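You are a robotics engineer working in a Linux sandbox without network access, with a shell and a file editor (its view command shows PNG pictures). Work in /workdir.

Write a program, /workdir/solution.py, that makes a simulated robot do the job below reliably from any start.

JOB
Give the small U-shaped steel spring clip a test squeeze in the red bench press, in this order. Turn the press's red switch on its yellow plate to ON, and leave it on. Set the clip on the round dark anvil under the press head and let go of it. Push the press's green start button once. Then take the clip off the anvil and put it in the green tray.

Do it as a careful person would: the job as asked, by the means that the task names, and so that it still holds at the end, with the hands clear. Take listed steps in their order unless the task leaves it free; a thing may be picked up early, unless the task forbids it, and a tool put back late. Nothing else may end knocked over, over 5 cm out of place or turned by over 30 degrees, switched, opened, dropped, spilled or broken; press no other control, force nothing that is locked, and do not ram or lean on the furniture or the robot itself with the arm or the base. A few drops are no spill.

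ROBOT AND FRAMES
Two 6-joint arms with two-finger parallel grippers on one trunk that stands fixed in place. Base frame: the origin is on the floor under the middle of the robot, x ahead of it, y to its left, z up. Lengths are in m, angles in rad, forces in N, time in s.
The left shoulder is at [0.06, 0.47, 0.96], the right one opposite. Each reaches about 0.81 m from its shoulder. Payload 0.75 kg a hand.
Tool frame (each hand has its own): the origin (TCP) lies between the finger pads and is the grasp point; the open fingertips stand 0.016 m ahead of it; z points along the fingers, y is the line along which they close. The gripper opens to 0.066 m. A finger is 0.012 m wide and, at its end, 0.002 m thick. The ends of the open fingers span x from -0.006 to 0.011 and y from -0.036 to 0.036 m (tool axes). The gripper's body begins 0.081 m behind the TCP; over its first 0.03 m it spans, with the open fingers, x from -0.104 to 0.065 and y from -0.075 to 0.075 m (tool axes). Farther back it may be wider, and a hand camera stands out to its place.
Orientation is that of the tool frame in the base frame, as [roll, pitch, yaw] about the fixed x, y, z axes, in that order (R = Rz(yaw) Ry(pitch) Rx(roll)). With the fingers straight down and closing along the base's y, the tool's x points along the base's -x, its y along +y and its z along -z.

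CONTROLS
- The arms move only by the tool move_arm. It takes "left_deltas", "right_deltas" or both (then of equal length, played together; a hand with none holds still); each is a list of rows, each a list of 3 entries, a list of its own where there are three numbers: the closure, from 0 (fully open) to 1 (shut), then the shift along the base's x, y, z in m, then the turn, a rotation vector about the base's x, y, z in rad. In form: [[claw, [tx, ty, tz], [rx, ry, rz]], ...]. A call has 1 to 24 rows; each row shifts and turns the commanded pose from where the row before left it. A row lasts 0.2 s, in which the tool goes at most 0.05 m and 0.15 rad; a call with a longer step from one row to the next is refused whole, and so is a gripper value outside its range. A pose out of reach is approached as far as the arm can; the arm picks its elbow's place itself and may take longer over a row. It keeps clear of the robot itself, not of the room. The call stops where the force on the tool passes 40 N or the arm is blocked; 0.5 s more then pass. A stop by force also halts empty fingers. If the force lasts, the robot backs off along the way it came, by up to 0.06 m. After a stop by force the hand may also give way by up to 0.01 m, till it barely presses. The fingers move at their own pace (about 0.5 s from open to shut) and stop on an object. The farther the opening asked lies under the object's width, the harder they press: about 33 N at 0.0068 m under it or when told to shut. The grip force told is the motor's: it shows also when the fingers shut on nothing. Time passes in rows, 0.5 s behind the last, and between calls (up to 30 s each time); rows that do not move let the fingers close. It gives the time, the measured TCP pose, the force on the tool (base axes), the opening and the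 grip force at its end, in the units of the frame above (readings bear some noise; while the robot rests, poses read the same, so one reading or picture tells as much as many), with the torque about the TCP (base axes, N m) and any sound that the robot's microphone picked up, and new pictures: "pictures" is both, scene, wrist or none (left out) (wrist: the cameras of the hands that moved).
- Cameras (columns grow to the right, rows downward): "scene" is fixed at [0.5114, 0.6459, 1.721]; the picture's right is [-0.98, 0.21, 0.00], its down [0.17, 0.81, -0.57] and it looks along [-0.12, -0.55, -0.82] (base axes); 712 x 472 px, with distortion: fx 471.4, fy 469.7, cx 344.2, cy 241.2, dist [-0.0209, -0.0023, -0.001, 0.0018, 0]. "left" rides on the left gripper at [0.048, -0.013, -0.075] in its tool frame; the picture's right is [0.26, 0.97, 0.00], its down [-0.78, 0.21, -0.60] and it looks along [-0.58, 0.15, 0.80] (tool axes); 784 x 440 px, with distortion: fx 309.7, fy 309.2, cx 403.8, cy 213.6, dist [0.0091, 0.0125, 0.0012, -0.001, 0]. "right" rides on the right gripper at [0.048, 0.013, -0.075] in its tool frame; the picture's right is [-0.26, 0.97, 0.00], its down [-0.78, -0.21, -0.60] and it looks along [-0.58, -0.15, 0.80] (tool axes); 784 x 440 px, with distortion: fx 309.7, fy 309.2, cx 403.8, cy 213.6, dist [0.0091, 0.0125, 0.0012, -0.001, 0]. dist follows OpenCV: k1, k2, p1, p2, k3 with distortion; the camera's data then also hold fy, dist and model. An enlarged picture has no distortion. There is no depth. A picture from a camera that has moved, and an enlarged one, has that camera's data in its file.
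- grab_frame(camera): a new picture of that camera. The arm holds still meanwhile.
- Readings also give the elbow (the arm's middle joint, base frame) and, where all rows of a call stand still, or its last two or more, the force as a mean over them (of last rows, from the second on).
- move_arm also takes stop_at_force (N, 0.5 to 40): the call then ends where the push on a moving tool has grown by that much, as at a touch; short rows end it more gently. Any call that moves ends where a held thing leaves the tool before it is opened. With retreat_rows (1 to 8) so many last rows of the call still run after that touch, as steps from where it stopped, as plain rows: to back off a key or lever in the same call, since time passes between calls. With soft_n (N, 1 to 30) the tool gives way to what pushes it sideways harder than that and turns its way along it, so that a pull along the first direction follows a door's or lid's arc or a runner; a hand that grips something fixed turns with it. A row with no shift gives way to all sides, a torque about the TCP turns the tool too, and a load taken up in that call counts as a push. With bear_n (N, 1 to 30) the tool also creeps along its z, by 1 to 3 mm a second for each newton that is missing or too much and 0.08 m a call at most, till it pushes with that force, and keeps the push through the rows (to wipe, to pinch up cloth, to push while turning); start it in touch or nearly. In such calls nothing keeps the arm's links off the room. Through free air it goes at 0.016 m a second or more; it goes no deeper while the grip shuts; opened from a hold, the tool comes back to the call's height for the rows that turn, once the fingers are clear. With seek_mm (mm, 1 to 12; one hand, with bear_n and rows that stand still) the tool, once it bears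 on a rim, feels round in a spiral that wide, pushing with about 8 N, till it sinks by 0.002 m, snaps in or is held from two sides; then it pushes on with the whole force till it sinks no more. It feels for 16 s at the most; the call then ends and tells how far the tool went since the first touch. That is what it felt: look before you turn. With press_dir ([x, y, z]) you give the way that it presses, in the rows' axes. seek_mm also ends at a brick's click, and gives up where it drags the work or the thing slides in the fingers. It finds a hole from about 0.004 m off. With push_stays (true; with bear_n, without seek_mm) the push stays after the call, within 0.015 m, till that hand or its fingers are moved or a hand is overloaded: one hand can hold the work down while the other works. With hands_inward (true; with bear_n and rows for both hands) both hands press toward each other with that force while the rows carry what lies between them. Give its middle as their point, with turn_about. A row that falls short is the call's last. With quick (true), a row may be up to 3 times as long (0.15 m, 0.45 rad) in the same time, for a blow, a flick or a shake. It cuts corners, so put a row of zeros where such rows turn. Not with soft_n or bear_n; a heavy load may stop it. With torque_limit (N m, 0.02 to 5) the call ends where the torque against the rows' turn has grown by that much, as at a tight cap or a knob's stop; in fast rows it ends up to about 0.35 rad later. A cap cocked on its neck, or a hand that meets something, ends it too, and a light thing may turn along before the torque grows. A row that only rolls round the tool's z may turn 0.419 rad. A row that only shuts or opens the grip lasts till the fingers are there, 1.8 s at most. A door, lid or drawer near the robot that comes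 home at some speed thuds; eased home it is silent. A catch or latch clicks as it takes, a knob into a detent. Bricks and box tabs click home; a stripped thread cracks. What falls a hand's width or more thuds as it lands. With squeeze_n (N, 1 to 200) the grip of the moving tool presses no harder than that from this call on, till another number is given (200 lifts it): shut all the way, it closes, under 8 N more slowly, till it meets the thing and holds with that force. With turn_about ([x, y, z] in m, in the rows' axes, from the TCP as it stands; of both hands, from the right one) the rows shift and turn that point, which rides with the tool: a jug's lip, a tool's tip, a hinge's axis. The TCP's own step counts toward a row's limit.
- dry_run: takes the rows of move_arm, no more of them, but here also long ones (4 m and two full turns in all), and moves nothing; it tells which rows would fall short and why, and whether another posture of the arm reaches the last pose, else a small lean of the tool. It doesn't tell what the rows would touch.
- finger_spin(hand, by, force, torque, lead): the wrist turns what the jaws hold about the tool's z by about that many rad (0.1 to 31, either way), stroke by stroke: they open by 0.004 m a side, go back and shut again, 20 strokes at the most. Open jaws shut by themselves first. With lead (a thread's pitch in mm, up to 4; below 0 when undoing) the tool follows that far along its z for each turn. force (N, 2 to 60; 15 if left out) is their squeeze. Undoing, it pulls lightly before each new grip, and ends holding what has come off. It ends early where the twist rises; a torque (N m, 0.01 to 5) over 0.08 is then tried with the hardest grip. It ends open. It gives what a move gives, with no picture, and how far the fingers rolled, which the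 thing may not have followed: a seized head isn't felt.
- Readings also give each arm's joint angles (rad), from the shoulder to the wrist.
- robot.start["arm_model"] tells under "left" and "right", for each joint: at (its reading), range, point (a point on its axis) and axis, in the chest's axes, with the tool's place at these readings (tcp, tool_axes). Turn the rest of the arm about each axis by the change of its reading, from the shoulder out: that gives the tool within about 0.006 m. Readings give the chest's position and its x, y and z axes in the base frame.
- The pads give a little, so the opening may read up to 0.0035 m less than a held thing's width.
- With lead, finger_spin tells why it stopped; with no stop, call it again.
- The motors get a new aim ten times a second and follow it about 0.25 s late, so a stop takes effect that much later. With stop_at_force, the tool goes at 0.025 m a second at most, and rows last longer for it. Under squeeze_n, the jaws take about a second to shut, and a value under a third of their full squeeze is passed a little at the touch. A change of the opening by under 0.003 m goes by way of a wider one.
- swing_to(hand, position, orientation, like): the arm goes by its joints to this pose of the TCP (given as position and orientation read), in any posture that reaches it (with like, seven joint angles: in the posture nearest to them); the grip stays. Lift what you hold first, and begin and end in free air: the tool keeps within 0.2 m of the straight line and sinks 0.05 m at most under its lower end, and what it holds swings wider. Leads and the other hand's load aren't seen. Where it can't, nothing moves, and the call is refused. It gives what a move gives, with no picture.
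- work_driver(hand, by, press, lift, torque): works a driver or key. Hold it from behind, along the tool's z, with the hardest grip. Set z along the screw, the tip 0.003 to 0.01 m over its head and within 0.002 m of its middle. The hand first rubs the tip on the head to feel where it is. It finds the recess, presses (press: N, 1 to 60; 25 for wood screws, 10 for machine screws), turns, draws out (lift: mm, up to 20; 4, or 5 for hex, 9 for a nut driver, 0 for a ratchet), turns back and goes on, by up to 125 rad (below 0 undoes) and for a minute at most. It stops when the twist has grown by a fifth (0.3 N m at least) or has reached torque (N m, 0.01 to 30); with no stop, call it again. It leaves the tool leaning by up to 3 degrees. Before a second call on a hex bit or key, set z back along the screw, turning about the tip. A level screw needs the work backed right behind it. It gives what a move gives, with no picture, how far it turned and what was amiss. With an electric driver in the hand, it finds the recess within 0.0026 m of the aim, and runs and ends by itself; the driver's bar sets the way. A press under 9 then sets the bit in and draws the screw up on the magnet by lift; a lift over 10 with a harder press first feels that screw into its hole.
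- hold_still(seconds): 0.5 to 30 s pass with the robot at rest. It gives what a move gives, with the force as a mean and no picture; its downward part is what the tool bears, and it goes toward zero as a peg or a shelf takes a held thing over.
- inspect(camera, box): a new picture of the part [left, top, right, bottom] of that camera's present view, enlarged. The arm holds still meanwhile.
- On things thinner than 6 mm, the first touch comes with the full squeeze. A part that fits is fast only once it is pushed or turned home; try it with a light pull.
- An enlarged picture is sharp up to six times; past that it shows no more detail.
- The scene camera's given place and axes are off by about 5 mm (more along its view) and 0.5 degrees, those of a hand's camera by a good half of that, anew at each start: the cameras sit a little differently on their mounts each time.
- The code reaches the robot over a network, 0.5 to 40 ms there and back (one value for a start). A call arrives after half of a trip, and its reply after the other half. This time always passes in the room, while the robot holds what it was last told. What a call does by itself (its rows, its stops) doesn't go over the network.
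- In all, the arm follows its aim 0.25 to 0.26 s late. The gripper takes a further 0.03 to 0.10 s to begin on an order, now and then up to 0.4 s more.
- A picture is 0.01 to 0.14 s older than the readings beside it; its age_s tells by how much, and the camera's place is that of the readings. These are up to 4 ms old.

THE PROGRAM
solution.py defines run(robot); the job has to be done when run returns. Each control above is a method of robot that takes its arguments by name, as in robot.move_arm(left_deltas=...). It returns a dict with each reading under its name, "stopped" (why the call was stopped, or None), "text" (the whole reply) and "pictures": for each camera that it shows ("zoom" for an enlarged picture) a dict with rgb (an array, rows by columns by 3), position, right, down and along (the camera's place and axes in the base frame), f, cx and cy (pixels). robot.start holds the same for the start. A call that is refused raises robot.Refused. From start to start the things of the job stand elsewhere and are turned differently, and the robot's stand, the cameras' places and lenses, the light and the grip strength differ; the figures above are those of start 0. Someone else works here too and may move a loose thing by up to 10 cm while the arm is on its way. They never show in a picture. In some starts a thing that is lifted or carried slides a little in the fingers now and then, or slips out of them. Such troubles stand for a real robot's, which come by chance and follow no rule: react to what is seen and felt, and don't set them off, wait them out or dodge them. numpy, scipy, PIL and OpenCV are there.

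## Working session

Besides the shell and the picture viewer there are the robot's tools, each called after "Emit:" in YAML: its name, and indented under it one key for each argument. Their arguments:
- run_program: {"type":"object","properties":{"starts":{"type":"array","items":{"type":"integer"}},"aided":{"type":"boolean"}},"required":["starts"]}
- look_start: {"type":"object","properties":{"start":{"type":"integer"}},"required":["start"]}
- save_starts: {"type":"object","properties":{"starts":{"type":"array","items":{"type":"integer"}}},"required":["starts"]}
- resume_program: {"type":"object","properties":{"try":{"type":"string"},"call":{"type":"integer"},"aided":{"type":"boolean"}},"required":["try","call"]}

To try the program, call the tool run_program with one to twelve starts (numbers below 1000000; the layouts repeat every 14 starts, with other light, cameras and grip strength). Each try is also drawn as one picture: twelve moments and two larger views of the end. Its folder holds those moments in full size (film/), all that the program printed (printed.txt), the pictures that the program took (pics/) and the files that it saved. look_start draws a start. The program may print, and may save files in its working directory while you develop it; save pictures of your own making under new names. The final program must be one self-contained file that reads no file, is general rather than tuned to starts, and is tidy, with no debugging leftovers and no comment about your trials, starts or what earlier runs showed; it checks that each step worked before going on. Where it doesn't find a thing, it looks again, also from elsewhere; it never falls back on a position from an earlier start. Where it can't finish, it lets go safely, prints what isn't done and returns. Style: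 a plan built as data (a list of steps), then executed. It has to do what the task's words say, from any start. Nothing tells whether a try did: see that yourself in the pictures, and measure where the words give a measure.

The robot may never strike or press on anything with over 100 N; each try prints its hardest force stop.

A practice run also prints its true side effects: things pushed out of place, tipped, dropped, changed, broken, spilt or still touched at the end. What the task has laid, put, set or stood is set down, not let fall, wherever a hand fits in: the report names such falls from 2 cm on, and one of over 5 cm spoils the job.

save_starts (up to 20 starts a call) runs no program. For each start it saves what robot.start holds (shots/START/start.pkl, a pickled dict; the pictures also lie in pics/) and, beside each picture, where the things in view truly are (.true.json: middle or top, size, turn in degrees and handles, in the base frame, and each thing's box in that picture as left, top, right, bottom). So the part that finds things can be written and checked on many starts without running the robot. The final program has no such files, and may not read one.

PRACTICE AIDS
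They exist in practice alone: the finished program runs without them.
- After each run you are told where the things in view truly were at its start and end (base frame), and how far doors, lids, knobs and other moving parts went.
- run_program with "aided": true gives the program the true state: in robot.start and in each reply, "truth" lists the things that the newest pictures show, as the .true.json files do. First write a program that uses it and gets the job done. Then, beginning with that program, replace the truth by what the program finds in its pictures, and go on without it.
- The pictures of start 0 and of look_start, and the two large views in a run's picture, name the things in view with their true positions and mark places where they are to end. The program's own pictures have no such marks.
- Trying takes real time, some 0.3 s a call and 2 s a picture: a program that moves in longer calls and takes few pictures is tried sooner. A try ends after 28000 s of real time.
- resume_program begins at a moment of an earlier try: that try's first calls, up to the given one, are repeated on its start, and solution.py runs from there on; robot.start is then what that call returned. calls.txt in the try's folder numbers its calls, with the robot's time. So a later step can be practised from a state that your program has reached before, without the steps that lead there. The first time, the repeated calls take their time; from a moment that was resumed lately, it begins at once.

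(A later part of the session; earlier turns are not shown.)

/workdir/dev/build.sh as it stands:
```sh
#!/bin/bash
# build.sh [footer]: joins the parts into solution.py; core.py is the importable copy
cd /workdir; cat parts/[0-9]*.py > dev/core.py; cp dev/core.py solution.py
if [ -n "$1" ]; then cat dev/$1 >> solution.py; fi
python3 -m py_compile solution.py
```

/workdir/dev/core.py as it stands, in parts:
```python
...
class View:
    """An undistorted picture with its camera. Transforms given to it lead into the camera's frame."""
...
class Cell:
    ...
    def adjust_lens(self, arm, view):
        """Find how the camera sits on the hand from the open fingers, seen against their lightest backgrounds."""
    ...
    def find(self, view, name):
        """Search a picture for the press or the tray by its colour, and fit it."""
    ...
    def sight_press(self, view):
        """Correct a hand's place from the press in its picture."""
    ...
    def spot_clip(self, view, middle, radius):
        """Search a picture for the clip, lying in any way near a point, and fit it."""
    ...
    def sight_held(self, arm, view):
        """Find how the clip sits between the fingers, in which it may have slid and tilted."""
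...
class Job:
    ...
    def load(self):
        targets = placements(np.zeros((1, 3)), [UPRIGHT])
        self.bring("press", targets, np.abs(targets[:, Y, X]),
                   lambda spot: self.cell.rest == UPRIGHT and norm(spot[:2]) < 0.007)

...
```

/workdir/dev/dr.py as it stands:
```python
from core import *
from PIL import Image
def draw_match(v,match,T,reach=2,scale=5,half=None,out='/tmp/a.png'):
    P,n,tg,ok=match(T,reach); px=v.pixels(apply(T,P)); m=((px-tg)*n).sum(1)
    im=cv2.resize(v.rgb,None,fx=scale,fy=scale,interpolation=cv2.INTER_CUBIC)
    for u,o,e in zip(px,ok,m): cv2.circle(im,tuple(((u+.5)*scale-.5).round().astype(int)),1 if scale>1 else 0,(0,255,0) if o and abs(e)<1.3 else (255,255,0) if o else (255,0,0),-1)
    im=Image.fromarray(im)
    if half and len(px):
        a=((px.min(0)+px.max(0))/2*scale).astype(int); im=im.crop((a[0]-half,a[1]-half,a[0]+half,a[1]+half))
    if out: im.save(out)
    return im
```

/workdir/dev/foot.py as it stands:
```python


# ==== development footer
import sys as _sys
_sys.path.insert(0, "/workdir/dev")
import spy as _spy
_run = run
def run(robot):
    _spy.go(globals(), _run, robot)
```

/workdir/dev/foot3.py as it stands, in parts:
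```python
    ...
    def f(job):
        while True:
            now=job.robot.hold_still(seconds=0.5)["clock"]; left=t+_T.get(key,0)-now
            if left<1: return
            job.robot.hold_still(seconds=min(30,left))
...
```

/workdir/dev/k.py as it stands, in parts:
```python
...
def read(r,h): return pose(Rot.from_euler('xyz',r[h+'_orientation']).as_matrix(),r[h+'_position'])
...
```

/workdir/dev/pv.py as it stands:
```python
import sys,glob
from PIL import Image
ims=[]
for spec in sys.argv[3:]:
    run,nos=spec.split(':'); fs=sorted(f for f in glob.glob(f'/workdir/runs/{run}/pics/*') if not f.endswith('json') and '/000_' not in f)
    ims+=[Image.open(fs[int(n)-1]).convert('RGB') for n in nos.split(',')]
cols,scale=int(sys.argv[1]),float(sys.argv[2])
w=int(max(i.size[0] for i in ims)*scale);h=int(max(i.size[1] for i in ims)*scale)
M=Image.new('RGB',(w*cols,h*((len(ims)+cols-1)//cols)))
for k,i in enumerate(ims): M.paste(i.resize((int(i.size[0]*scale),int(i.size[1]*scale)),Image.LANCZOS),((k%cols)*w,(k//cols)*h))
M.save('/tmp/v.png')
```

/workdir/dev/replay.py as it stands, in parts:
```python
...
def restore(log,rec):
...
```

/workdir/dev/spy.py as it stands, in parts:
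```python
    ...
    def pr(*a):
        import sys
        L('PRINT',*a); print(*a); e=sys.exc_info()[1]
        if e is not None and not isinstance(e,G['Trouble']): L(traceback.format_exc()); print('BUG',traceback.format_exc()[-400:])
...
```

```bash
cd /workdir && cat > dev/tb.py <<'EOF'
import sys,re
for run in sys.argv[1:]:
    txt=open(f'{run}/log.txt').read(); calls=[l.split() for l in open(f'{run}/calls.txt') if l[0].isdigit()]
    rows=[int(m) for m in re.findall(r'move_arm [lr] (\d+)',txt)]; total=float(calls[-1][1]); pics=sum(c[3] in('grab_frame','inspect') for c in calls)
    steps=[(float(a),b) for a,b in re.findall(r'c\d+ +([\d.]+) ===== (\w+)',txt)]
    push=re.search(r'c\d+ +([\d.]+) +touch err.*button\': 0.00[1-9]',txt)
    print(run[5:],'total %.0f: rows %.0f (%d), call tails %.0f (%d), pics %d, rest %.0f'%(total,sum(rows)*.2,sum(rows),len(rows)*.5,len(rows),pics,total-sum(rows)*.2-len(rows)*.5),'| push',push and push.group(1),' '.join('%s@%.0f'%(b,a) for a,b in steps[1:]))
EOF
python3 dev/tb.py runs/011_* runs/014_* runs/013_start[567]; head -30 runs/011_start0/calls.txt | tr '\n' ';'; grep -h "click" runs/018_start1/log.txt | cut -c1-100 | head -3; python3 -c "
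import numpy; numpy.show_config()" | grep -i "name\|threads" | head; env | grep -i thread
```

```text
011_start0 total 290: rows 137 (686), call tails 56 (113), pics 31, rest 97 | push 181.4 turn@10 set@51 push@169 put@185 clear@284
011_start1 total 209: rows 95 (477), call tails 36 (72), pics 20, rest 78 | push 129.2 turn@6 set@48 push@116 put@133 clear@202
014_start10 total 334: rows 128 (640), call tails 52 (105), pics 41, rest 154 | push 206.1 turn@11 set@74 push@190 wait@209 put@221 clear@323
014_start11 total 303: rows 119 (594), call tails 49 (98), pics 39, rest 135 | push 184.1 turn@12 set@61 push@167 wait@187 put@199 clear@296
014_start12 total 306: rows 115 (577), call tails 46 (93), pics 38, rest 144 | push 166.7 turn@11 set@52 push@150 wait@170 put@182 clear@299
014_start13 total 401: rows 147 (736), call tails 60 (120), pics 43, rest 194 | push 195.5 turn@11 set@51 push@179 wait@198 put@210 put@315 clear@394
014_start4 total 368: rows 155 (774), call tails 56 (113), pics 38, rest 157 | push 208.2 turn@10 set@51 push@194 wait@211 put@223 clear@362
014_start8 total 324: rows 107 (533), call tails 47 (94), pics 38, rest 171 | push 171.2 turn@10 set@50 push@154 wait@174 put@186 clear@318
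014_start9 total 316: rows 122 (610), call tails 48 (97), pics 38, rest 145 | push 185.3 turn@10 set@52 push@168 wait@189 put@201 clear@309
013_start5 total 342: rows 162 (809), call tails 53 (106), pics 41, rest 128 | push 208.1 turn@10 set@76 push@192 wait@211 put@218 clear@332
013_start6 total 286: rows 134 (668), call tails 42 (83), pics 32, rest 111 | push 125.3 turn@11 set@46 push@100 wait@128 put@135 clear@278
013_start7 total 310: rows 131 (654), call tails 50 (101), pics 38, rest 129 | push 175.9 turn@9 set@46 push@163 wait@179 put@186 clear@304
1 0.6 s grab_frame;2 5.3 s move_arm;3 6.0 s move_arm;4 7.0 s move_arm;5 9.6 s move_arm;6 10.4 s move_arm;7 10.5 s grab_frame;8 12.5 s grab_frame;9 13.5 s inspect;10 19.8 s inspect;11 23.9 s move_arm;12 24.7 s move_arm;13 24.7 s grab_frame;14 30.3 s move_arm;15 33.5 s move_arm;16 34.2 s move_arm;17 34.2 s grab_frame;18 36.9 s move_arm;19 39.9 s move_arm;20 40.6 s move_arm;21 41.4 s move_arm;22 42.1 s move_arm;23 43.1 s move_arm;24 43.8 s move_arm;25 44.8 s move_arm;26 45.7 s move_arm;27 46.7 s move_arm;28 47.6 s move_arm;29 49.1 s move_arm;30 50.9 s move_arm; 277 c47  406.1      move_arm l 2 claw 1.00 w 0.0 F [-5.6 25.3  6.3] {'heard': 'click'}
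 299 c59  427.2      move_arm l 3 claw 1.00 w 0.1 F [-10.9  21.8   3.7] {'heard': 'click'}
 422 c84  628.1      move_arm l 3 claw 1.00 w 0.0 F [-8.5 18.5  2.7] {'heard': 'click'}
      "name": "gcc",
      "name": "cython",
      "name": "gcc",
      "name": "scipy-openblas",
      "openblas configuration": "OpenBLAS 0.3.30  USE64BITINT DYNAMIC_ARCH NO_AFFINITY Haswell MAX_THREADS=64",
      "name": "scipy-openblas",
      "openblas configuration": "OpenBLAS 0.3.30  USE64BITINT DYNAMIC_ARCH NO_AFFINITY Haswell MAX_THREADS=64",
numpy/__config__.py:155: UserWarning: Install `pyyaml` for better output
  warnings.warn("Install `pyyaml` for better output", stacklevel=1)
```

```bash
cd /workdir && grep "clip #" runs/015_start20/log.txt | grep True | cut -c1-170; grep "clip #" runs/015_start22/log.txt | head -7 | cut -c1-170;  python3 dev/pv.py 3 0.6 015_start20:2,3,5,15,16,18
```

```text
2194 c175 821.0 clip #65 right True q 0.25 0.61 122 rest 3 err [ 302.  -493.2    0.8] yaw 14.9 (true [-152.  197.  -79.] 81.0 tilt 0) t3.8
5220 c563 2634.3 clip #221 right True q 0.30 0.64 127 rest 3 err [ 289.8 -492.6    0.8] yaw 14.6 (true [-152.  197.  -79.] 81.0 tilt 0) t3.7
5486 c594 2796.4 clip #238 right True q 0.27 0.62 124 rest 4 err [ 290.6 -493.9    0.8] yaw -165.2 (true [-152.  197.  -79.] 81.0 tilt 0) t6.8
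5756 c625 2966.2 clip #255 right True q 0.26 0.61 127 rest 3 err [ 288.  -493.8    0.8] yaw 14.7 (true [-152.  197.  -79.] 81.0 tilt 0) t5.3
  70 c7     9.6 clip #3 None True q 0.67 0.90 134 rest 0 err [0.1 2.5 0. ] yaw -0.1 (true [-100.  288.  -79.] -1.0 tilt 0) t40.4
  82 c8     9.6 clip #4 None True q 0.70 0.93 132 rest 0 err [0.1 2.4 0. ] yaw -0.1 (true [-100.  288.  -79.] -1.0 tilt 0) t5.5
 186 c29   59.5 clip #9 left True q 0.51 0.79 130 rest 0 err [-1.   3.2  0. ] yaw -0.1 (true [-100.  288.  -79.] -1.0 tilt 0) t6.2
 198 c31   64.0 clip #10 left True q 0.61 0.83 143 rest 0 err [-1.1  2.7  0. ] yaw -0.4 (true [-100.  288.  -79.] -1.0 tilt 0) t5.0
 259 c46   90.9 clip #13 left True q 0.47 0.77 129 rest 0 err [-1.2  3.5  0. ] yaw -0.2 (true [-120.  198.  -79.] 30.0 tilt 0) t5.1
 358 c55  118.7 clip #16 right False q 0.24 0.54 175 rest 0  t2.4
 386 c60  127.8 clip #18 None True q 0.69 0.81 169 rest 0 err [-0.2  1.8  0. ] yaw 0.3 (true [-120.  198.  -79.] 30.0 tilt 0) t16.8
```

View /tmp/v.png

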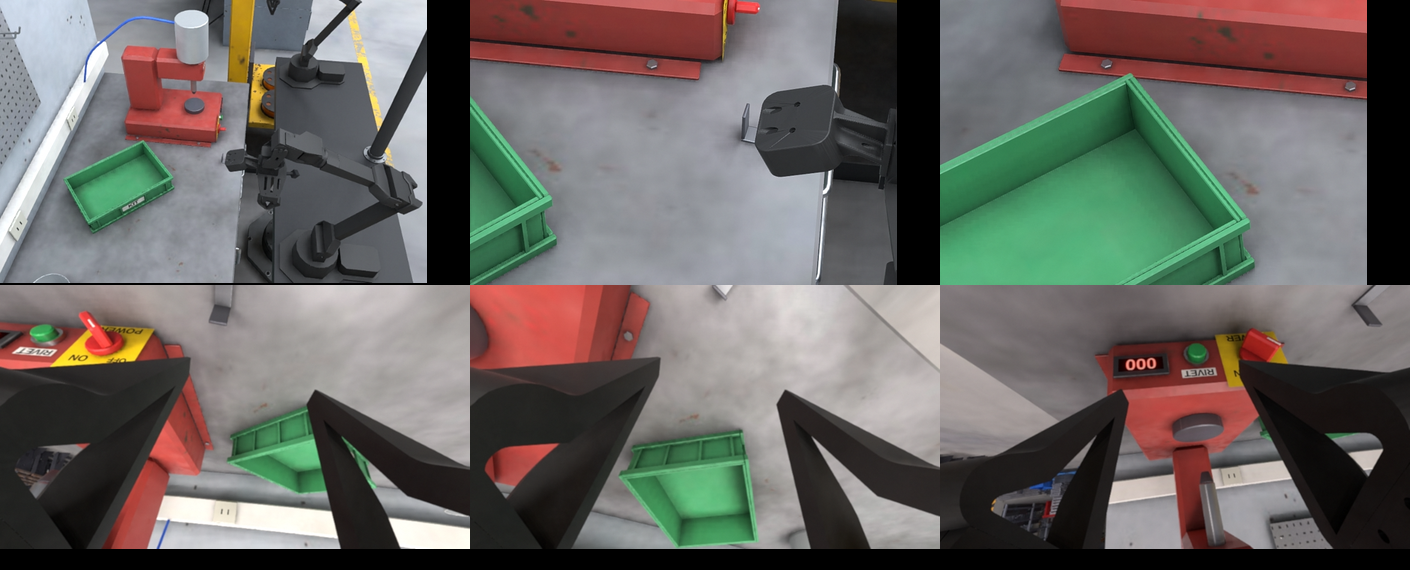

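```bash
cd /workdir && sed -n '/===== turn/,/===== set/p' runs/015_start30/log.txt | grep -v "move_arm.*\] $" | sed "s/'rt button.*//" | cut -c1-170 | head -32; grep -B2 -A2 "stopped" runs/018_start0/log.txt | cut -c1-220; python3 - <<'EOF'
import json
for i in range(14):
    j=json.load(open(f'/workdir/shots/{i}/pics/000_scene.json')); j=j.get('camera',j)
    print(i,[round(v,2) for v in j['position']],[round(v,2) for v in j['along']],end=' | ')
EOF
```

```text
  75 c9    13.1 ===== turn the switch to ON
  80 c9    13.1 travel right (0.33,-0.17,1.14) h15 d60 q[ 58  -6  87 -20  77  44]
  89 c11   32.0   settled [-0.4 -1.7 -0.2] [-0.5  0.1  0.3]
  98 c12   32.0 press #5 True ['0.85/351', '0.85/351'] moved [ -2.4 -12.3   2.9] [-2.1 -2.6 -0.6] dq [ 0.2 -0.3  0.3 -3.3  0.4 -0.1] lens [ 0.9  1.5 -4.2] t5.5
  98 c12   32.0 travel right (0.33,-0.02,0.97) h-10 d45 q[ 75  30  75 -47  75 -82]
 117 c15   42.8   settled [-0.3  2.2  1.5] [0.7 0.1 0.1]
 122 c16   42.8 press #6 True ['0.94/142', '0.94/142'] moved [-1.2 -3.4 -1.6] [-0.1  0.2 -0. ] dq [ 0.1 -0.1  0.7 -3.3  0.1  0.2] lens [ 0.9  1.5 -4.2] t2.4
 122 c16   42.8 switch #6 -44 true 0.0
 127 c19   49.0   settled [-0.2  1.1  0.4] [ 0.2 -0.  -0.2]
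 127 c20   50.0    touch err [-0.1 -0.1  0.4  0.1 -0.2  0. ] [-0.5 -1.6 -1.9] {'er switch': 0.0, 
 128 c21   50.9    touch err [-0.1  0.   0.3  0.1 -0.1  0.2] [-0.2 -1.5 -2.2] {'er switch': 0.0, 
 130 c22   51.9    touch err [-0.1  0.1  0.4  0.   0.2  0.3] [ 0.2 -3.3 -3.2] {'er switch': 2.2, 
 131 c23   52.8    touch err [-0.3  0.2  0.7 -0.2  0.1  0.6] [ 1.  -4.8 -5.3] {'er switch': 11.0, 
 132 c24   53.9    touch err [-0.5  0.7  0.4  0.3  0.1 -0.1] [ 1.8 -4.9 -9. ] {'er switch': 24.5, 
 133 c25   55.1    touch err [-0.7  0.7  0.6  0.9  0.2  0.1] [  1.8  -7.7 -10.6] {'er switch': 25.2, 
 134 c26   56.2    touch err [-0.9  0.9  0.7  1.2  0.4  0.2] [  2.  -10.1 -13.5] {'er switch': 25.7, 
 146 c29   59.1 press #7 True ['0.92/220', '0.93/220'] moved [0.5 0.1 1.1] [ 0.1 -0.1 -0. ] dq [ 0.1 -0.   0.4 -3.4  0.2  0.2] lens [ 0.9  1.5 -4.3] t6.1
 146 c29   59.1 switch #7 -12 true 34.4
 146 c29   59.1 PRINT Trouble, trying to turn the switch to ON: the switch is not seen at ON.
 146 c29   59.1 == recover
 146 c29   59.1 ===== turn the switch to ON
 150 c29   59.1 travel right (0.34,-0.02,0.97) h-10 d45 q[ 74  31  74 -47  76  97]
 165 c32   70.8   settled [-1.6 -0.3 -0.5] [-0.4  0.1  0. ]
 173 c33   70.8 press #8 True ['0.88/405', '0.88/405'] moved [-1.4  1.9 -2.1] [ 0.  -0.2  0.2] dq [ 0.4  0.3  0.3 -3.6  0.1  0.6] lens [ 0.9  1.5 -4.4] t5.6
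 174 c33   70.8 switch #8 -14 true 34.4
 179 c36   77.7   settled [-1.1 -1.2 -1.7] [-0.2  0.1 -0.1]
 180 c37   78.9    touch err [ 0.1 -0.   0.6 -0.2 -0.1  0.3] [-0.9 -1.8 -2.5] {'er switch': 34.4, 
 181 c38   79.8    touch err [ 0.1  0.3  0.1 -0.3  0.   0.2] [-0.2 -0.5 -3. ] {'er switch': 34.4, 
 182 c39   80.8    touch err [ 0.1  0.1  0.4 -0.2 -0.   0.2] [-0.7 -1.1 -2.9] {'er switch': 34.4, 
 183 c40   81.7    touch err [-0.1  0.   0.6  0.  -0.2  0. ] [-0.1 -2.8 -3.6] {'er switch': 48.3, 
 184 c41   82.6    touch err [-0.2  0.2  0.7 -0.1 -0.   0.2] [ 0.3 -4.2 -5.5] {'er switch': 66.5, 
 185 c42   83.6    touch err [-0.3  0.3  0.8 -0.  -0.1  0.2] [ 0.4 -4.9 -7.3] {'er switch': 74.6, 
 327 c119 372.4      move_arm r 12 claw 1.00 w 0.0 F [-6.1 -9.5  4.5] 
 327 c119 372.4   settled [-0.9  1.9 -0.4] [-0.1  0.1  0.4]
 328 c120 373.9      move_arm r 3 claw 1.00 w 0.2 F [-2.7  2.8 -2.2] {'stopped': 'stopped in row 3 (right hand): the force on the tool passed its limit at 40 N (the readings are from after the stop); the commanded pose i
 329 c121 375.4      move_arm r 5 claw 1.00 w 0.0 F [ 6.2 12.2 -7.1] 
 330 c122 376.8      move_arm r 2 claw 0.00 w 66.0 F [ 2.6 11.3 -4.6] 
0 [0.51, 0.65, 1.72] [-0.12, -0.55, -0.82] | 1 [-0.56, 0.63, 2.03] [0.63, -0.34, -0.7] | 2 [0.49, -1.01, 2.18] [-0.1, 0.7, -0.71] | 3 [0.56, 0.79, 1.84] [-0.07, -0.52, -0.85] | 4 [0.47, 0.73, 1.67] [-0.12, -0.68, -0.72] | 5 [0.61, 1.21, 1.68] [-0.05, -0.83, -0.56] | 6 [0.52, 1.0, 2.02] [-0.05, -0.63, -0.77] | 7 [0.37, 0.72, 1.66] [0.03, -0.67, -0.74] | 8 [0.27, 1.04, 1.49] [0.17, -0.78, -0.6] | 9 [0.52, 0.71, 1.8] [-0.05, -0.57, -0.82] | 10 [0.58, 0.8, 1.66] [-0.08, -0.7, -0.71] | 11 [0.17, -0.52, 1.74] [0.18, 0.66, -0.73] | 12 [0.43, 0.61, 1.67] [-0.07, -0.61, -0.79] | 13 [0.21, 0.86, 1.57] [0.19, -0.73, -0.66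] | 
```

```bash
cd /workdir && for r in runs/01[34589]*/; do echo ${r:5:11} $(sed -n '/===== turn/,/===== set/p' $r/log.txt | grep "travel" | tail -1 | grep -o "h-\?[0-9]* d[0-9]* q.*" | awk '{print $1,$2,$NF}') $(sed -n '/===== turn/,/===== set\|PRINT\|===== mark/p' $r/log.txt | grep "touch err" | head -7 | sed -E "s/.*\] \[ *(-?[0-9.]+) +(-?[0-9.]+) +(-?[0-9.]+) *\] \{'er switch': ([0-9]+).*/\4:\2,\3/" | tr '\n' ' '); done | cut -c1-170
```

```text
013_start2/ h-9 d45 -83] 0:-0.3,-1.8 5:-2.2,-1.2 33:-0.8,-4.2 50:-3.4,-3.1 76:-2.8,-4.4 90:-3.9,-3.7
013_start3/ h-10 d45 90] 18:-0.7,9. 30:0.3,14.9 41:-1.5,20. 56:-0.1,-0.7 56:-0.8,-0.2 56:-1.3,-0.1 57:-1.4,-0.1
013_start4/
013_start5/ h-10 d45 -89] 0:-0.1,0.5 4:-3.6,1.8 24:-4.4,0.1 50:-4.5,-0.3 69:-6.4,-2.1 90:-5.5,-3.7
013_start6/ h-9 d45 88] 0:-0.5,-0.2 0:-2.8,1.5 15:-5.4,1.3 54:-1.9,-1.5 80:-2.1,-2. 90:-3.1,-2.9
013_start7/ h-11 d45 -76] 0:0.5,0.5 16:-1.1,-0.1 37:-1.,0. 60:-1.3,0.5 90:-3.1,-2.2
014_start10 h-11 d45 -76] 0:-1.7,0.6 0:-1.2,-0. 21:-2.2,-1.7 39:-4.4,-2. 59:-4.9,-4.3 71:-5.3,-4.9 90:-6.8,-4.4
014_start11 h-10 d45 -79] 0:-1.5,-1.3 0:-1.3,-1.4 2:-4.1,-0.7 30:-5.2,-5. 55:-4.4,-6.9 67:-5.,-4.9 90:-5.3,-4.2
014_start12 h-10 d45 -77] 0:-0.6,1.2 5:-2.5,1.6 27:-2.7,0.2 51:-3.1,0.2 73:-4.3,-1.7 90:-3.9,-3.4
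014_start13 h-11 d45 -83] 0:-0.4,-2.8 0:-1.7,-2.9 18:-3.2,-5.1 43:-4.,-6.4 66:-3.5,-8.3 90:-2.5,-5.6
014_start4/ h-10 d45 -66] 0:0.6,-0.9 11:-1.3,-1.4 33:-1.,-2.6 58:-0.9,-1.8 86:-0.6,-2.7 90:-2.6,-4.
014_start8/ h-10 d45 81] 0:0.9,2.3 1:-3.7,5.9 36:-1.3,1.8 61:-1.,2.7 90:-2.3,0.8
014_start9/ h-10 d45 -82] 0:0.5,-1.9 12:-1.3,-2.6 36:-0.5,-4. 57:-1.4,-3. 79:-2.6,-4.9 90:-4.3,-4.9
015_start20 h-11 d45 -88] 0:-1.1,2.1 13:-2.8,1.3 32:-3.2,0.7 54:-4.2,1.2 83:-4.9,-1.4 90:-5.6,-4.3
015_start21 h-11 d45 -76] 0:0.9,1.1 7:-0.2,2.2 25:-1.5,1.2 51:-1.2,0.5 73:-2.8,-1.3 79:-4.7,-2.9 90:-6.2,-5.2
015_start22 h-10 d45 80] 0:-0.5,3.4 12:-3.,3.7 41:-1.1,2. 62:-1.9,3.7 90:-5.1,1.7
015_start23 h-10 d45 -83] 0:-0.3,-5.7 2:-2.1,-4.5 20:-3.8,-6. 48:-3.2,-7.4 70:-3.2,-8.6 90:-2.4,-6.2
015_start24 h-10 d45 -76] 0:-1.9,-2.7 0:-1.1,-2.7 3:-5.1,-1.9 27:-7.,-5. 49:-7.2,-8.1 71:-5.5,-5.9 90:-5.8,-7.1
015_start25 h-10 d45 -79] 0:-1.,-0.6 1:-3.1,-0.3 23:-3.8,-2.3 49:-3.3,-3.1 71:-4.4,-4.7 90:-4.6,-3.6
015_start26 h-10 d45 -77] 1:0.3,-0.3 15:-1.4,-1.1 39:-0.7,-1.6 62:-0.9,-0.5 90:-1.2,-2.3
015_start27 h-11 d45 -83] 0:-0.1,-4.2 2:-1.,-4.4 22:-2.3,-5.9 47:-2.4,-6.9 69:-2.3,-8.4 90:-1.7,-6.1
015_start28 h-10 d45 -79] 0:0.3,-1.9 0:0.7,-2.3 10:-3.2,-2.2 45:-1.,-5.7 59:-3.3,-6.7 90:-0.2,-3.2
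015_start29 h-10 d45 -78] 0:-0.9,1.7 1:-4.8,5.1 25:-5.4,3.3 61:-1.9,2.5 90:-5.,0.5
015_start30 h-10 d45 97] 0:-1.6,-1.9 0:-1.5,-2.2 2:-3.3,-3.2 11:-4.8,-5.3 24:-4.9,-9. 25:-7.7,-10.6 25:-10.1,-13.5
015_start31 h-9 d45 87] 0:-0.1,1.1 0:-4.,4.6 30:-2.8,0.9 61:-0.7,1.2 90:-1.4,-0.6
018_start0/ h0 d30 126] 0:0.8,0.3 12:-1.3,-0.1 34:-1.5,-0.8 58:-1.3,-0. 84:-2.7,-1.9 90:-3.9,-3.8
018_start1/ h0 d30 113] 0:-0.1,1.2 0:-4.1,4.2 24:-4.8,2.4 61:-0.9,1.3 90:-3.5,-0.5
```

```bash
cd /workdir && bash dev/build.sh foot.py && cat > dev/t20.py <<'EOF'
from replay import *
import cProfile,pstats
log=load('014_start9'); pr=cProfile.Profile(); T={}
def tm(k,f):
    t=time.process_time(); r=f(); T.setdefault(k,[]).append(time.process_time()-t); return r
for rec in log['recs']:
    c,v,arm=restore(log,rec); tm('View',lambda:View(rec['pic']))
    pr.enable()
    if rec['kind']=='press':
        tm('press',lambda:c.sight_press(v))
        if arm.opening>.065: tm('lens',lambda:c.adjust_lens(arm,v))
    if rec['kind']=='clip': tm('clip',lambda:c.spot_clip(v,*rec['args'][:2]))
    if rec['kind']=='held': tm('held',lambda:c.sight_held(arm,v))
    if rec['kind']=='find': tm('find',lambda:c.find(v,rec['args']))
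    pr.disable()
for k,v in T.items(): print(k,len(v),'%.1f'%sum(v),np.round(v,2)[:14].tolist())
pstats.Stats(pr).sort_stats('tottime').print_stats(14)
EOF
python3 dev/t20.py | cut -c1-150 | grep -v "^$"; echo; OMP_NUM_THREADS=1 python3 dev/t20.py | head -6 | cut -c1-40
```

```text
Traceback (most recent call last):
  File "/workdir/dev/t20.py", line 11, in <module>
    if arm.opening>.065: tm('lens',lambda:c.adjust_lens(arm,v))
                         ~~^^^^^^^^^^^^^^^^^^^^^^^^^^^^^^^^^^^^
  File "/workdir/dev/t20.py", line 5, in tm
    t=time.process_time(); r=f(); T.setdefault(k,[]).append(time.process_time()-t); return r
                             ~^^
  File "/workdir/dev/t20.py", line 11, in <lambda>
    if arm.opening>.065: tm('lens',lambda:c.adjust_lens(arm,v))
                                          ~~~~~~~~~~~~~^^^^^^^
  File "/workdir/dev/core.py", line 822, in adjust_lens
    fit = Belief(lens=LENS_ERRORS).fit(merged, lambda b: twist(b["lens"]) @ arm.lens,
  File "/workdir/dev/core.py", line 693, in fit
    points, normals, targets, found = match(transform if guess is None else guess, reach)
                                      ~~~~~^^^^^^^^^^^^^^^^^^^^^^^^^^^^^^^^^^^^^^^^^^^^^^
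  File "/workdir/dev/core.py", line 539, in match
    return points, normals, *strongest(view, pixels, normals, reach, response, 16)
                             ~~~~~~~~~^^^^^^^^^^^^^^^^^^^^^^^^^^^^^^^^^^^^^^^^^^^^
  File "/workdir/dev/core.py", line 481, in strongest
    value = response(track)
  File "/workdir/dev/core.py", line 537, in response
    inner = view.sample(view.grey, track - normals[:, None])
  File "/workdir/dev/core.py", line 449, in sample
    return cv2.remap(image, np.clip(pixels, -9, 9999).astype(np.float32), None, cv2.INTER_LINEAR,
           ~~~~~~~~~^^^^^^^^^^^^^^^^^^^^^^^^^^^^^^^^^^^^^^^^^^^^^^^^^^^^^^^^^^^^^^^^^^^^^^^^^^^^^
cv2.error: OpenCV(4.12.0) /io/opencv/modules/imgproc/src/imgwarp.cpp:1703: error: (-215:Assertion failed) !_map1.empty() in function 'remap'

Traceback (most recent call last):
  File "/workdir/dev/t20.py", line 11, in <module>
    if arm.opening>.065: tm('lens',lambda:c.adjust_lens(arm,v))
                         ~~^^^^^^^^^^^^^^^^^^^^^^^^^^^^^^^^^^^^
  File "/workdir/dev/t20.py", line 5, in tm
    t=time.process_time(); r=f(); T.setdefault(k,[]).append(time.process_time()-t); return r
                             ~^^
  File "/workdir/dev/t20.py", line 11, in <lambda>
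    if arm.opening>.065: tm('lens',lambda:c.adjust_lens(arm,v))
                                          ~~~~~~~~~~~~~^^^^^^^
  File "/workdir/dev/core.py", line 822, in adjust_lens
    fit = Belief(lens=LENS_ERRORS).fit(merged, lambda b: twist(b["lens"]) @ arm.lens,
  File "/workdir/dev/core.py", line 693, in fit
    points, normals, targets, found = match(transform if guess is None else guess, reach)
                                      ~~~~~^^^^^^^^^^^^^^^^^^^^^^^^^^^^^^^^^^^^^^^^^^^^^^
  File "/workdir/dev/core.py", line 539, in match
    return points, normals, *strongest(view, pixels, normals, reach, response, 16)
                             ~~~~~~~~~^^^^^^^^^^^^^^^^^^^^^^^^^^^^^^^^^^^^^^^^^^^^
  File "/workdir/dev/core.py", line 481, in strongest
    value = response(track)
  File "/workdir/dev/core.py", line 537, in response
    inner = view.sample(view.grey, track - normals[:, None])
  File "/workdir/dev/core.py", line 449, in sample
    return cv2.remap(image, np.clip(pixels, -9, 9999).astype(np.float32), None, cv2.INTER_LINEAR,
           ~~~~~~~~~^^^^^^^^^^^^^^^^^^^^^^^^^^^^^^^^^^^^^^^^^^^^^^^^^^^^^^^^^^^^^^^^^^^^^^^^^^^^^
cv2.error: OpenCV(4.12.0) /io/opencv/modules/imgproc/src/imgwarp.cpp:1703: error: (-215:Assertion failed) !_map1.empty() in function 'remap'
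```

```bash
cd /workdir && sed -i "s/tm('lens',lambda:c.adjust_lens(arm,v))/w=View(rec['pic']); tm('lens',lambda:c.adjust_lens(arm,w))/" dev/t20.py; python3 dev/t20.py 2>&1| cut -c1-150 | grep -v "^$"; echo; OMP_NUM_THREADS=1 python3 dev/t20.py 2>&1 | head -6 | cut -c1-40
```

```text
View 54 5.2 [0.1, 0.1, 0.09, 0.08, 0.08, 0.1, 0.1, 0.1, 0.09, 0.11, 0.09, 0.09, 0.09, 0.09]
find 3 2.9 [1.2, 1.22, 0.52]
clip 14 13.7 [3.99, 0.63, 0.7, 0.76, 0.68, 0.74, 0.79, 0.82, 0.74, 0.85, 0.84, 0.7, 0.71, 0.74]
press 27 21.6 [0.95, 0.79, 0.88, 0.91, 0.86, 0.81, 0.68, 0.68, 0.65, 0.85, 0.73, 0.92, 0.88, 0.97]
lens 19 1.3 [0.04, 0.06, 0.06, 0.04, 0.06, 0.06, 0.09, 0.06, 0.07, 0.07, 0.07, 0.07, 0.07, 0.07]
held 8 3.5 [0.44, 0.43, 0.44, 0.44, 0.44, 0.45, 0.44, 0.43]
         7492704 function calls (7484238 primitive calls) in 35.932 seconds
   Ordered by: internal time
   List reduced from 363 to 14 due to restriction <14>
   ncalls  tottime  percall  cumtime  percall filename:lineno(function)
   198685    5.320    0.000    5.320    0.000 {method 'reduce' of 'numpy.ufunc' objects}
     2454    4.677    0.002    7.668    0.003 /workdir/dev/core.py:132(first_hit)
       39    1.778    0.046    7.081    0.182 /workdir/dev/core.py:596(clip_scores)
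     7949    1.579    0.000    2.146    0.000 /workdir/dev/core.py:98(beads)
    44418    1.437    0.000    1.437    0.000 /workdir/dev/core.py:436(pixels)
    50361    1.158    0.000    1.359    0.000 /workdir/dev/core.py:66(apply)
     7368    0.965    0.000    5.960    0.001 /workdir/dev/core.py:543(clip_outline)
    13711    0.714    0.000    1.356    0.000 /workdir/dev/core.py:442(at)
    60803    0.627    0.000    1.388    0.000 /workdir/dev/core.py:41(turn)
     1700    0.553    0.000    0.553    0.000 /workdir/dev/core.py:575(sharpness)
      335    0.550    0.002   17.210    0.051 /workdir/dev/core.py:682(fit)

View 54 5.6 [0.09, 0.09, 0.09, 0.08, 0.0
find 3 1.9 [0.68, 0.69, 0.51]
clip 14 14.1 [3.87, 0.62, 0.74, 0.84, 0.
press 27 14.9 [0.63, 0.51, 0.6, 0.81, 0.
lens 19 1.3 [0.04, 0.06, 0.07, 0.04, 0.0
held 8 3.8 [0.47, 0.5, 0.5, 0.49, 0.47, 
```

```bash
cd /workdir && ls && ls dev parts && wc -l parts/*.py && cat dev/build.sh && cat parts/1_shapes.py
```

```text
__pycache__
dev
parts
pics
runs
shots
solution.py
start0
dev:
__pycache__
ba.py
build.sh
cal.pkl
core.py
dr.py
ed.py
fit1.py
fit2.py
fit3.py
fit4.py
foot.py
foot2.py
foot3.py
k.py
mont.py
pv.py
replay.py
shape.py
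spy.py
t1.py
t10.py
t11.py
t12.py
t13.py
t14.py
t15.py
t16.py
t17.py
t18.py
t19.py
t2.py
t20.py
t3.py
t4.py
t5.py
t6.py
t7.py
t8.py
t9.py
tb.py
v.py
x.py

parts:
1_shapes.py
2_arm.py
3_view.py
4_cell.py
5_plan.py
6_job.py
  224 parts/1_shapes.py
  184 parts/2_arm.py
  302 parts/3_view.py
  294 parts/4_cell.py
  174 parts/5_plan.py
  325 parts/6_job.py
 1503 total
#!/bin/bash
# build.sh [footer]: joins the parts into solution.py; core.py is the importable copy
cd /workdir; cat parts/[0-9]*.py > dev/core.py; cp dev/core.py solution.py
if [ -n "$1" ]; then cat dev/$1 >> solution.py; fi
python3 -m py_compile solution.py
"""Test-squeeze a U-shaped spring clip in a bench press, then put it in the tray.

The press, the tray and the clip are found by fitting their shapes to camera pictures.
The same fits tell how far each arm's true joint angles lie from their readings.
Grips and paths are chosen against a model of the cell, and each step is checked.
"""
import copy
import itertools
from collections import namedtuple
from contextlib import suppress

import cv2
import numpy as np
from numpy.linalg import inv, norm
from scipy.spatial import ConvexHull
from scipy.spatial.transform import Rotation


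class Trouble(Exception):
    """An attempt did not work; it may be made again."""


# ---------------------------------------------------------------- poses and solids

X, Y, Z = range(3)
deg = np.radians


def pose(rotation=np.eye(3), position=(0, 0, 0)):
    """Homogeneous transform; both arguments may be stacks."""
    rotation, position = np.asarray(rotation), np.asarray(position)
    out = np.zeros(np.broadcast_shapes(rotation.shape[:-2], position.shape[:-1]) + (4, 4))
    out[..., :3, :3], out[..., :3, 3], out[..., 3, 3] = rotation, position, 1
    return out


def shift(x=0.0, y=0.0, z=0.0):
    return pose(position=np.stack(np.broadcast_arrays(x, y, z), -1))


def turn(axis, angle):
    i, j = (axis + 1) % 3, (axis + 2) % 3
    out = np.tile(np.eye(4), np.shape(angle) + (1, 1))
    out[..., i, i] = out[..., j, j] = np.cos(angle)
    out[..., j, i], out[..., i, j] = np.sin(angle), -np.sin(angle)
    return out


def twist(v):
    """Transform from a shift and a rotation vector."""
    v = np.array(v, float)
    return pose(Rotation.from_rotvec(v[..., 3:]).as_matrix(), v[..., :3])


def difference(a, b):
    """Shift and rotation vector, in base axes, that lead from pose a to pose b."""
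    rotation = b[..., :3, :3] @ np.swapaxes(a[..., :3, :3], -1, -2)
    return b[..., :3, 3] - a[..., :3, 3], Rotation.from_matrix(rotation).as_rotvec()


def pointing(heading, dip, roll=0.0):
    """Tool orientation with the fingers on a heading, dipped below the level."""
    return turn(Z, heading) @ turn(Y, np.pi / 2 + np.asarray(dip)) @ turn(Z, roll)


def apply(transform, points):
    return np.asarray(points) @ np.swapaxes(transform[..., :3, :3], -1, -2) + transform[..., None, :3, 3]


def unit(v):
    return v / (norm(v, axis=-1, keepdims=True) + 1e-12)


def grid(*axes):
    """All combinations of the values given, as one flat array for each axis."""
    return [a.ravel() for a in np.meshgrid(*axes, indexing="ij")]


def box(low, high, bevel=0.0):
    middle, half = np.add(low, high) / 2, np.abs(np.subtract(high, low)) / 2
    signs = np.array(list(itertools.product((-1, 1), repeat=3)))
    if not bevel:
        return middle + signs * half
    return np.vstack([middle + signs * (half - bevel * (1 - e)) for e in np.eye(3)])


def lathe(origin, axis, *rings, sides=24):
    """Points of a round body, from (height, radius) rings about an axis."""
    a = np.arange(sides) * 2 * np.pi / sides
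    return origin + np.vstack([np.roll(np.c_[np.full(sides, h), r * np.cos(a), r * np.sin(a)], axis, 1)
                               for h, r in rings])


def prism(corners, y0, y1):
    return np.array([(x, y, z) for x, z in corners for y in (y0, y1)])


def beads(edges, gap):
    """Points along line segments, and the number of the segment that each lies on."""
    counts = np.ceil(norm(edges[:, 1] - edges[:, 0], axis=1) / gap).astype(int)
    index = np.repeat(np.arange(len(edges)), counts)
    t = np.concatenate([(np.arange(n) + 0.5) / max(n, 1) for n in counts])[:, None]
    return edges[index, 0] * (1 - t) + edges[index, 1] * t, index


GREY, RED, YELLOW, GREEN, UNSURE = range(5)
CHROMA = np.array([(0, 0), (1, 0.05), (0.3, 1.2), (-0.9, 0.6), (0, 0)])     # red - green, green - blue


class Solid:
    """A convex body of one colour."""

    def __init__(self, points, colour=GREY):
        self.points, self.colour = np.asarray(points, float), colour
        hull = ConvexHull(self.points)
        eq = hull.equations
        self.planes = eq[np.unique(eq.round(6) + 0.0, axis=0, return_index=True)[1]]
        creases = np.array([(i, j, *(set(hull.simplices[i]) & set(hull.simplices[j])))
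                            for i, others in enumerate(hull.neighbors) for j in others
                            if i < j and eq[i, :3] @ eq[j, :3] < 0.9999])
        self.faces, self.edges = eq[creases[:, :2]], self.points[creases[:, 2:]]
        self.low, self.high = self.points.min(0), self.points.max(0)

    def distance(self, points):
        """Signed distance to the bounding box."""
        d = np.abs(points - np.float32((self.low + self.high) / 2)) - np.float32((self.high - self.low) / 2)
        x, y, z = d[..., 0], d[..., 1], d[..., 2]
        outside = np.sqrt(np.maximum(x, 0) ** 2 + np.maximum(y, 0) ** 2 + np.maximum(z, 0) ** 2)
        return outside + np.minimum(np.maximum(np.maximum(x, y), z), 0)


def first_hit(solids, eye, rays):
    """For each ray: how many ray lengths away it first meets a solid, and which (-1: none)."""
    depth, index = np.full(len(rays), np.inf), np.full(len(rays), -1)
    for i, solid in enumerate(solids):
        slope = rays @ solid.planes[:, :3].T + 1e-15
        t = -(solid.planes[:, :3] @ eye + solid.planes[:, 3]) / slope
        enter, leave = np.where(slope < 0, t, 0).max(1), np.where(slope > 0, t, np.inf).min(1)
        hit = (enter < leave) & (enter < depth)
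        depth[hit], index[hit] = enter[hit], i
    return depth, index


# ---------------------------------------------------------------- shapes of the things

# The press's frame lies on the middle of the anvil's top, with x from its front to its column.
BENCH, DECK, ANVIL_RADIUS = -0.1, -0.02, 0.04
SWITCH = np.array([-0.132, 0.065, -0.06])       # middle of the bar's front
SWITCH_ON = deg(45)                             # the bar's angle from upright, clockwise
BUTTON = np.array([-0.112, -0.005, -0.067])     # middle of its face
COUNTER = np.array([-0.104, -0.07, -0.058])
PRESS_BODY = Solid(box((-0.1005, -0.11, BENCH), (0.26, 0.11, -0.0195), 0.0085), RED)
PRESS_FRAME = [
    PRESS_BODY,
    Solid(box((-0.079, -0.132, BENCH), (0.261, 0.132, -0.097)), RED),                       # foot
    Solid(box((0.13, -0.04, DECK), (0.251, 0.04, 0.231), 0.01), RED),                       # column
    Solid(box((-0.04, -0.04, 0.14), (0.14, 0.04, 0.231), 0.01), RED),                       # head
    Solid(lathe(0, Z, (0.231, 0.055), (0.37, 0.055))),                                      # cylinder
    Solid(lathe(0, Z, (DECK, 0.0397), (-0.001, 0.0397), (0, 0.0387), sides=40)),            # anvil
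    Solid(box((-0.1014, 0.0253, -0.099), (-0.0995, 0.1047, -0.021)), YELLOW),               # plate
    Solid(box(COUNTER - (0, 0.031, 0.0145), COUNTER + (0.004, 0.031, 0.0145)))]
RAM = Solid(lathe(0, Z, (0.0558, 0.005), (0.0688, 0.011), (0.14, 0.011), sides=16))
KNOB = Solid(lathe(SWITCH, X, (0.0235, 0.018), (0.0306, 0.018)), RED)
BAR = Solid(lathe(SWITCH, X, (0, 0.0185), (0.0235, 0.0185)), UNSURE)                        # all it sweeps
CAP = Solid(lathe(BUTTON, X, (0, 0.0096), (0.001, 0.0106), (0.008, 0.0106), sides=16), GREEN)
BEZEL = Solid(lathe(BUTTON, X, (0.008, 0.0125), (0.012, 0.0125), sides=16))
PRESS = PRESS_FRAME + [RAM, KNOB, BAR, CAP, BEZEL]

# The tray's frame lies under the middle of its floor.
TRAY_HALF, TRAY_WALL, TRAY_FLOOR = np.array([0.155, 0.105, 0.07]), 0.011, 0.004
TRAY = [Solid(box((-0.151, -0.101, 0), (0.151, 0.101, 0.065)), GREEN),
        Solid(box((-0.155, -0.105, 0.062), TRAY_HALF), GREEN),                              # rim
        Solid(box((-0.155, -0.105, 0), (0.155, 0.105, 0.006)), GREEN)]                      # foot
TRAY_WALLS = [Solid(box(TRAY_HALF * (s, s, 0), (s * TRAY_HALF[0] - s * dx, s * TRAY_HALF[1] - s * dy, TRAY_HALF[2])))
              for s in (1, -1) for dx, dy in ((TRAY_WALL, 2 * TRAY_HALF[1]), (2 * TRAY_HALF[0], TRAY_WALL))]

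# The clip's frame lies in its middle, with y from the short leg to the long one and z toward its open end.
CLIP_HALF, SHEET, SHORT_LEG_TOP = np.array([0.009, 0.0218, 0.021]), 0.0025, 0.015
CLIP_BOX = Solid(box(-CLIP_HALF, CLIP_HALF), UNSURE)
CLIP_SHEETS = np.array([(-CLIP_HALF, CLIP_HALF * (1, 1, -1) + (0, 0, SHEET)),
                        (-CLIP_HALF, (CLIP_HALF[X], SHEET - CLIP_HALF[Y], SHORT_LEG_TOP)),
                        (CLIP_HALF * (-1, 1, -1) - (0, SHEET, 0), CLIP_HALF)])


def clip_edges():
    a, b, c = CLIP_HALF
    side = [(b - SHEET, SHEET - c), (b - SHEET, c), (b, c), (b, -c)]
    profile = side + [(-y, min(z, SHORT_LEG_TOP)) for y, z in side[::-1]]
    rims = [((x, *p), (x, *q)) for x in (a, -a) for p, q in zip(profile, np.roll(profile, 1, 0))]
    return np.array(rims + [((a, *p), (-a, *p)) for p in profile])


CLIP_EDGES = clip_edges()

# The ways the clip can lie: on its base, on either edge, on either leg, on the ends of its legs.
UPRIGHT, ON_EDGE = 0, 1
RESTS = np.array([shift(z=-apply(lie, CLIP_EDGES[:, 0])[:, Z].min()) @ lie for lie in (
    np.eye(4), turn(Y, deg(90)), turn(Y, deg(-90)), turn(X, deg(90)), turn(X, deg(-90)), turn(X, deg(172)))])

# The hand, in its tool frame. A finger is given as it lies when the grip is shut.
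OPEN = 0.066
FINGERTIP = np.array([0.003, 0, 0.0167])
FINGER_END = np.vstack([prism([(-0.002, 0.0167), (0.008, 0.0167)], 0, 0.0018),
                        prism([(-0.0165, -0.025)], 0.004, 0.016), prism([(0.0165, -0.025)], 0.004, 0.02)])
FINGER = np.vstack([FINGER_END[:4], box((-0.027, 0.005, -0.04), (0.03, 0.025, -0.053)),
                    box((-0.018, 0.01, -0.08), (0.018, 0.03, -0.081))])
HAND_PARTS = [box((-0.022, -0.076, -0.081), (0.022, 0.076, -0.108)),
              prism([(0.04, -0.08), (0.055, -0.07), (0.065, -0.083), (0.049, -0.093)], -0.024, 0.024),
              prism([(-0.106, -0.099), (-0.116, -0.122), (-0.073, -0.14), (-0.059, -0.118)], -0.025, 0.025),
              box((-0.07, -0.015, -0.113), (0.035, 0.015, -0.14))]


def skin(parts):
    """Points on the corners and along the edges of convex parts."""
    return np.vstack([np.vstack([p, beads(Solid(p).edges, 0.016)[0]]) for p in parts])


HAND_SKIN, FINGER_SKIN, CLIP_SKIN = skin(HAND_PARTS), skin([FINGER]), beads(CLIP_EDGES, 0.02)[0]


def both_fingers(finger, opening):
    return [(finger + (0, opening / 2, 0)) * (1, side, 1) for side in (1, -1)]
```

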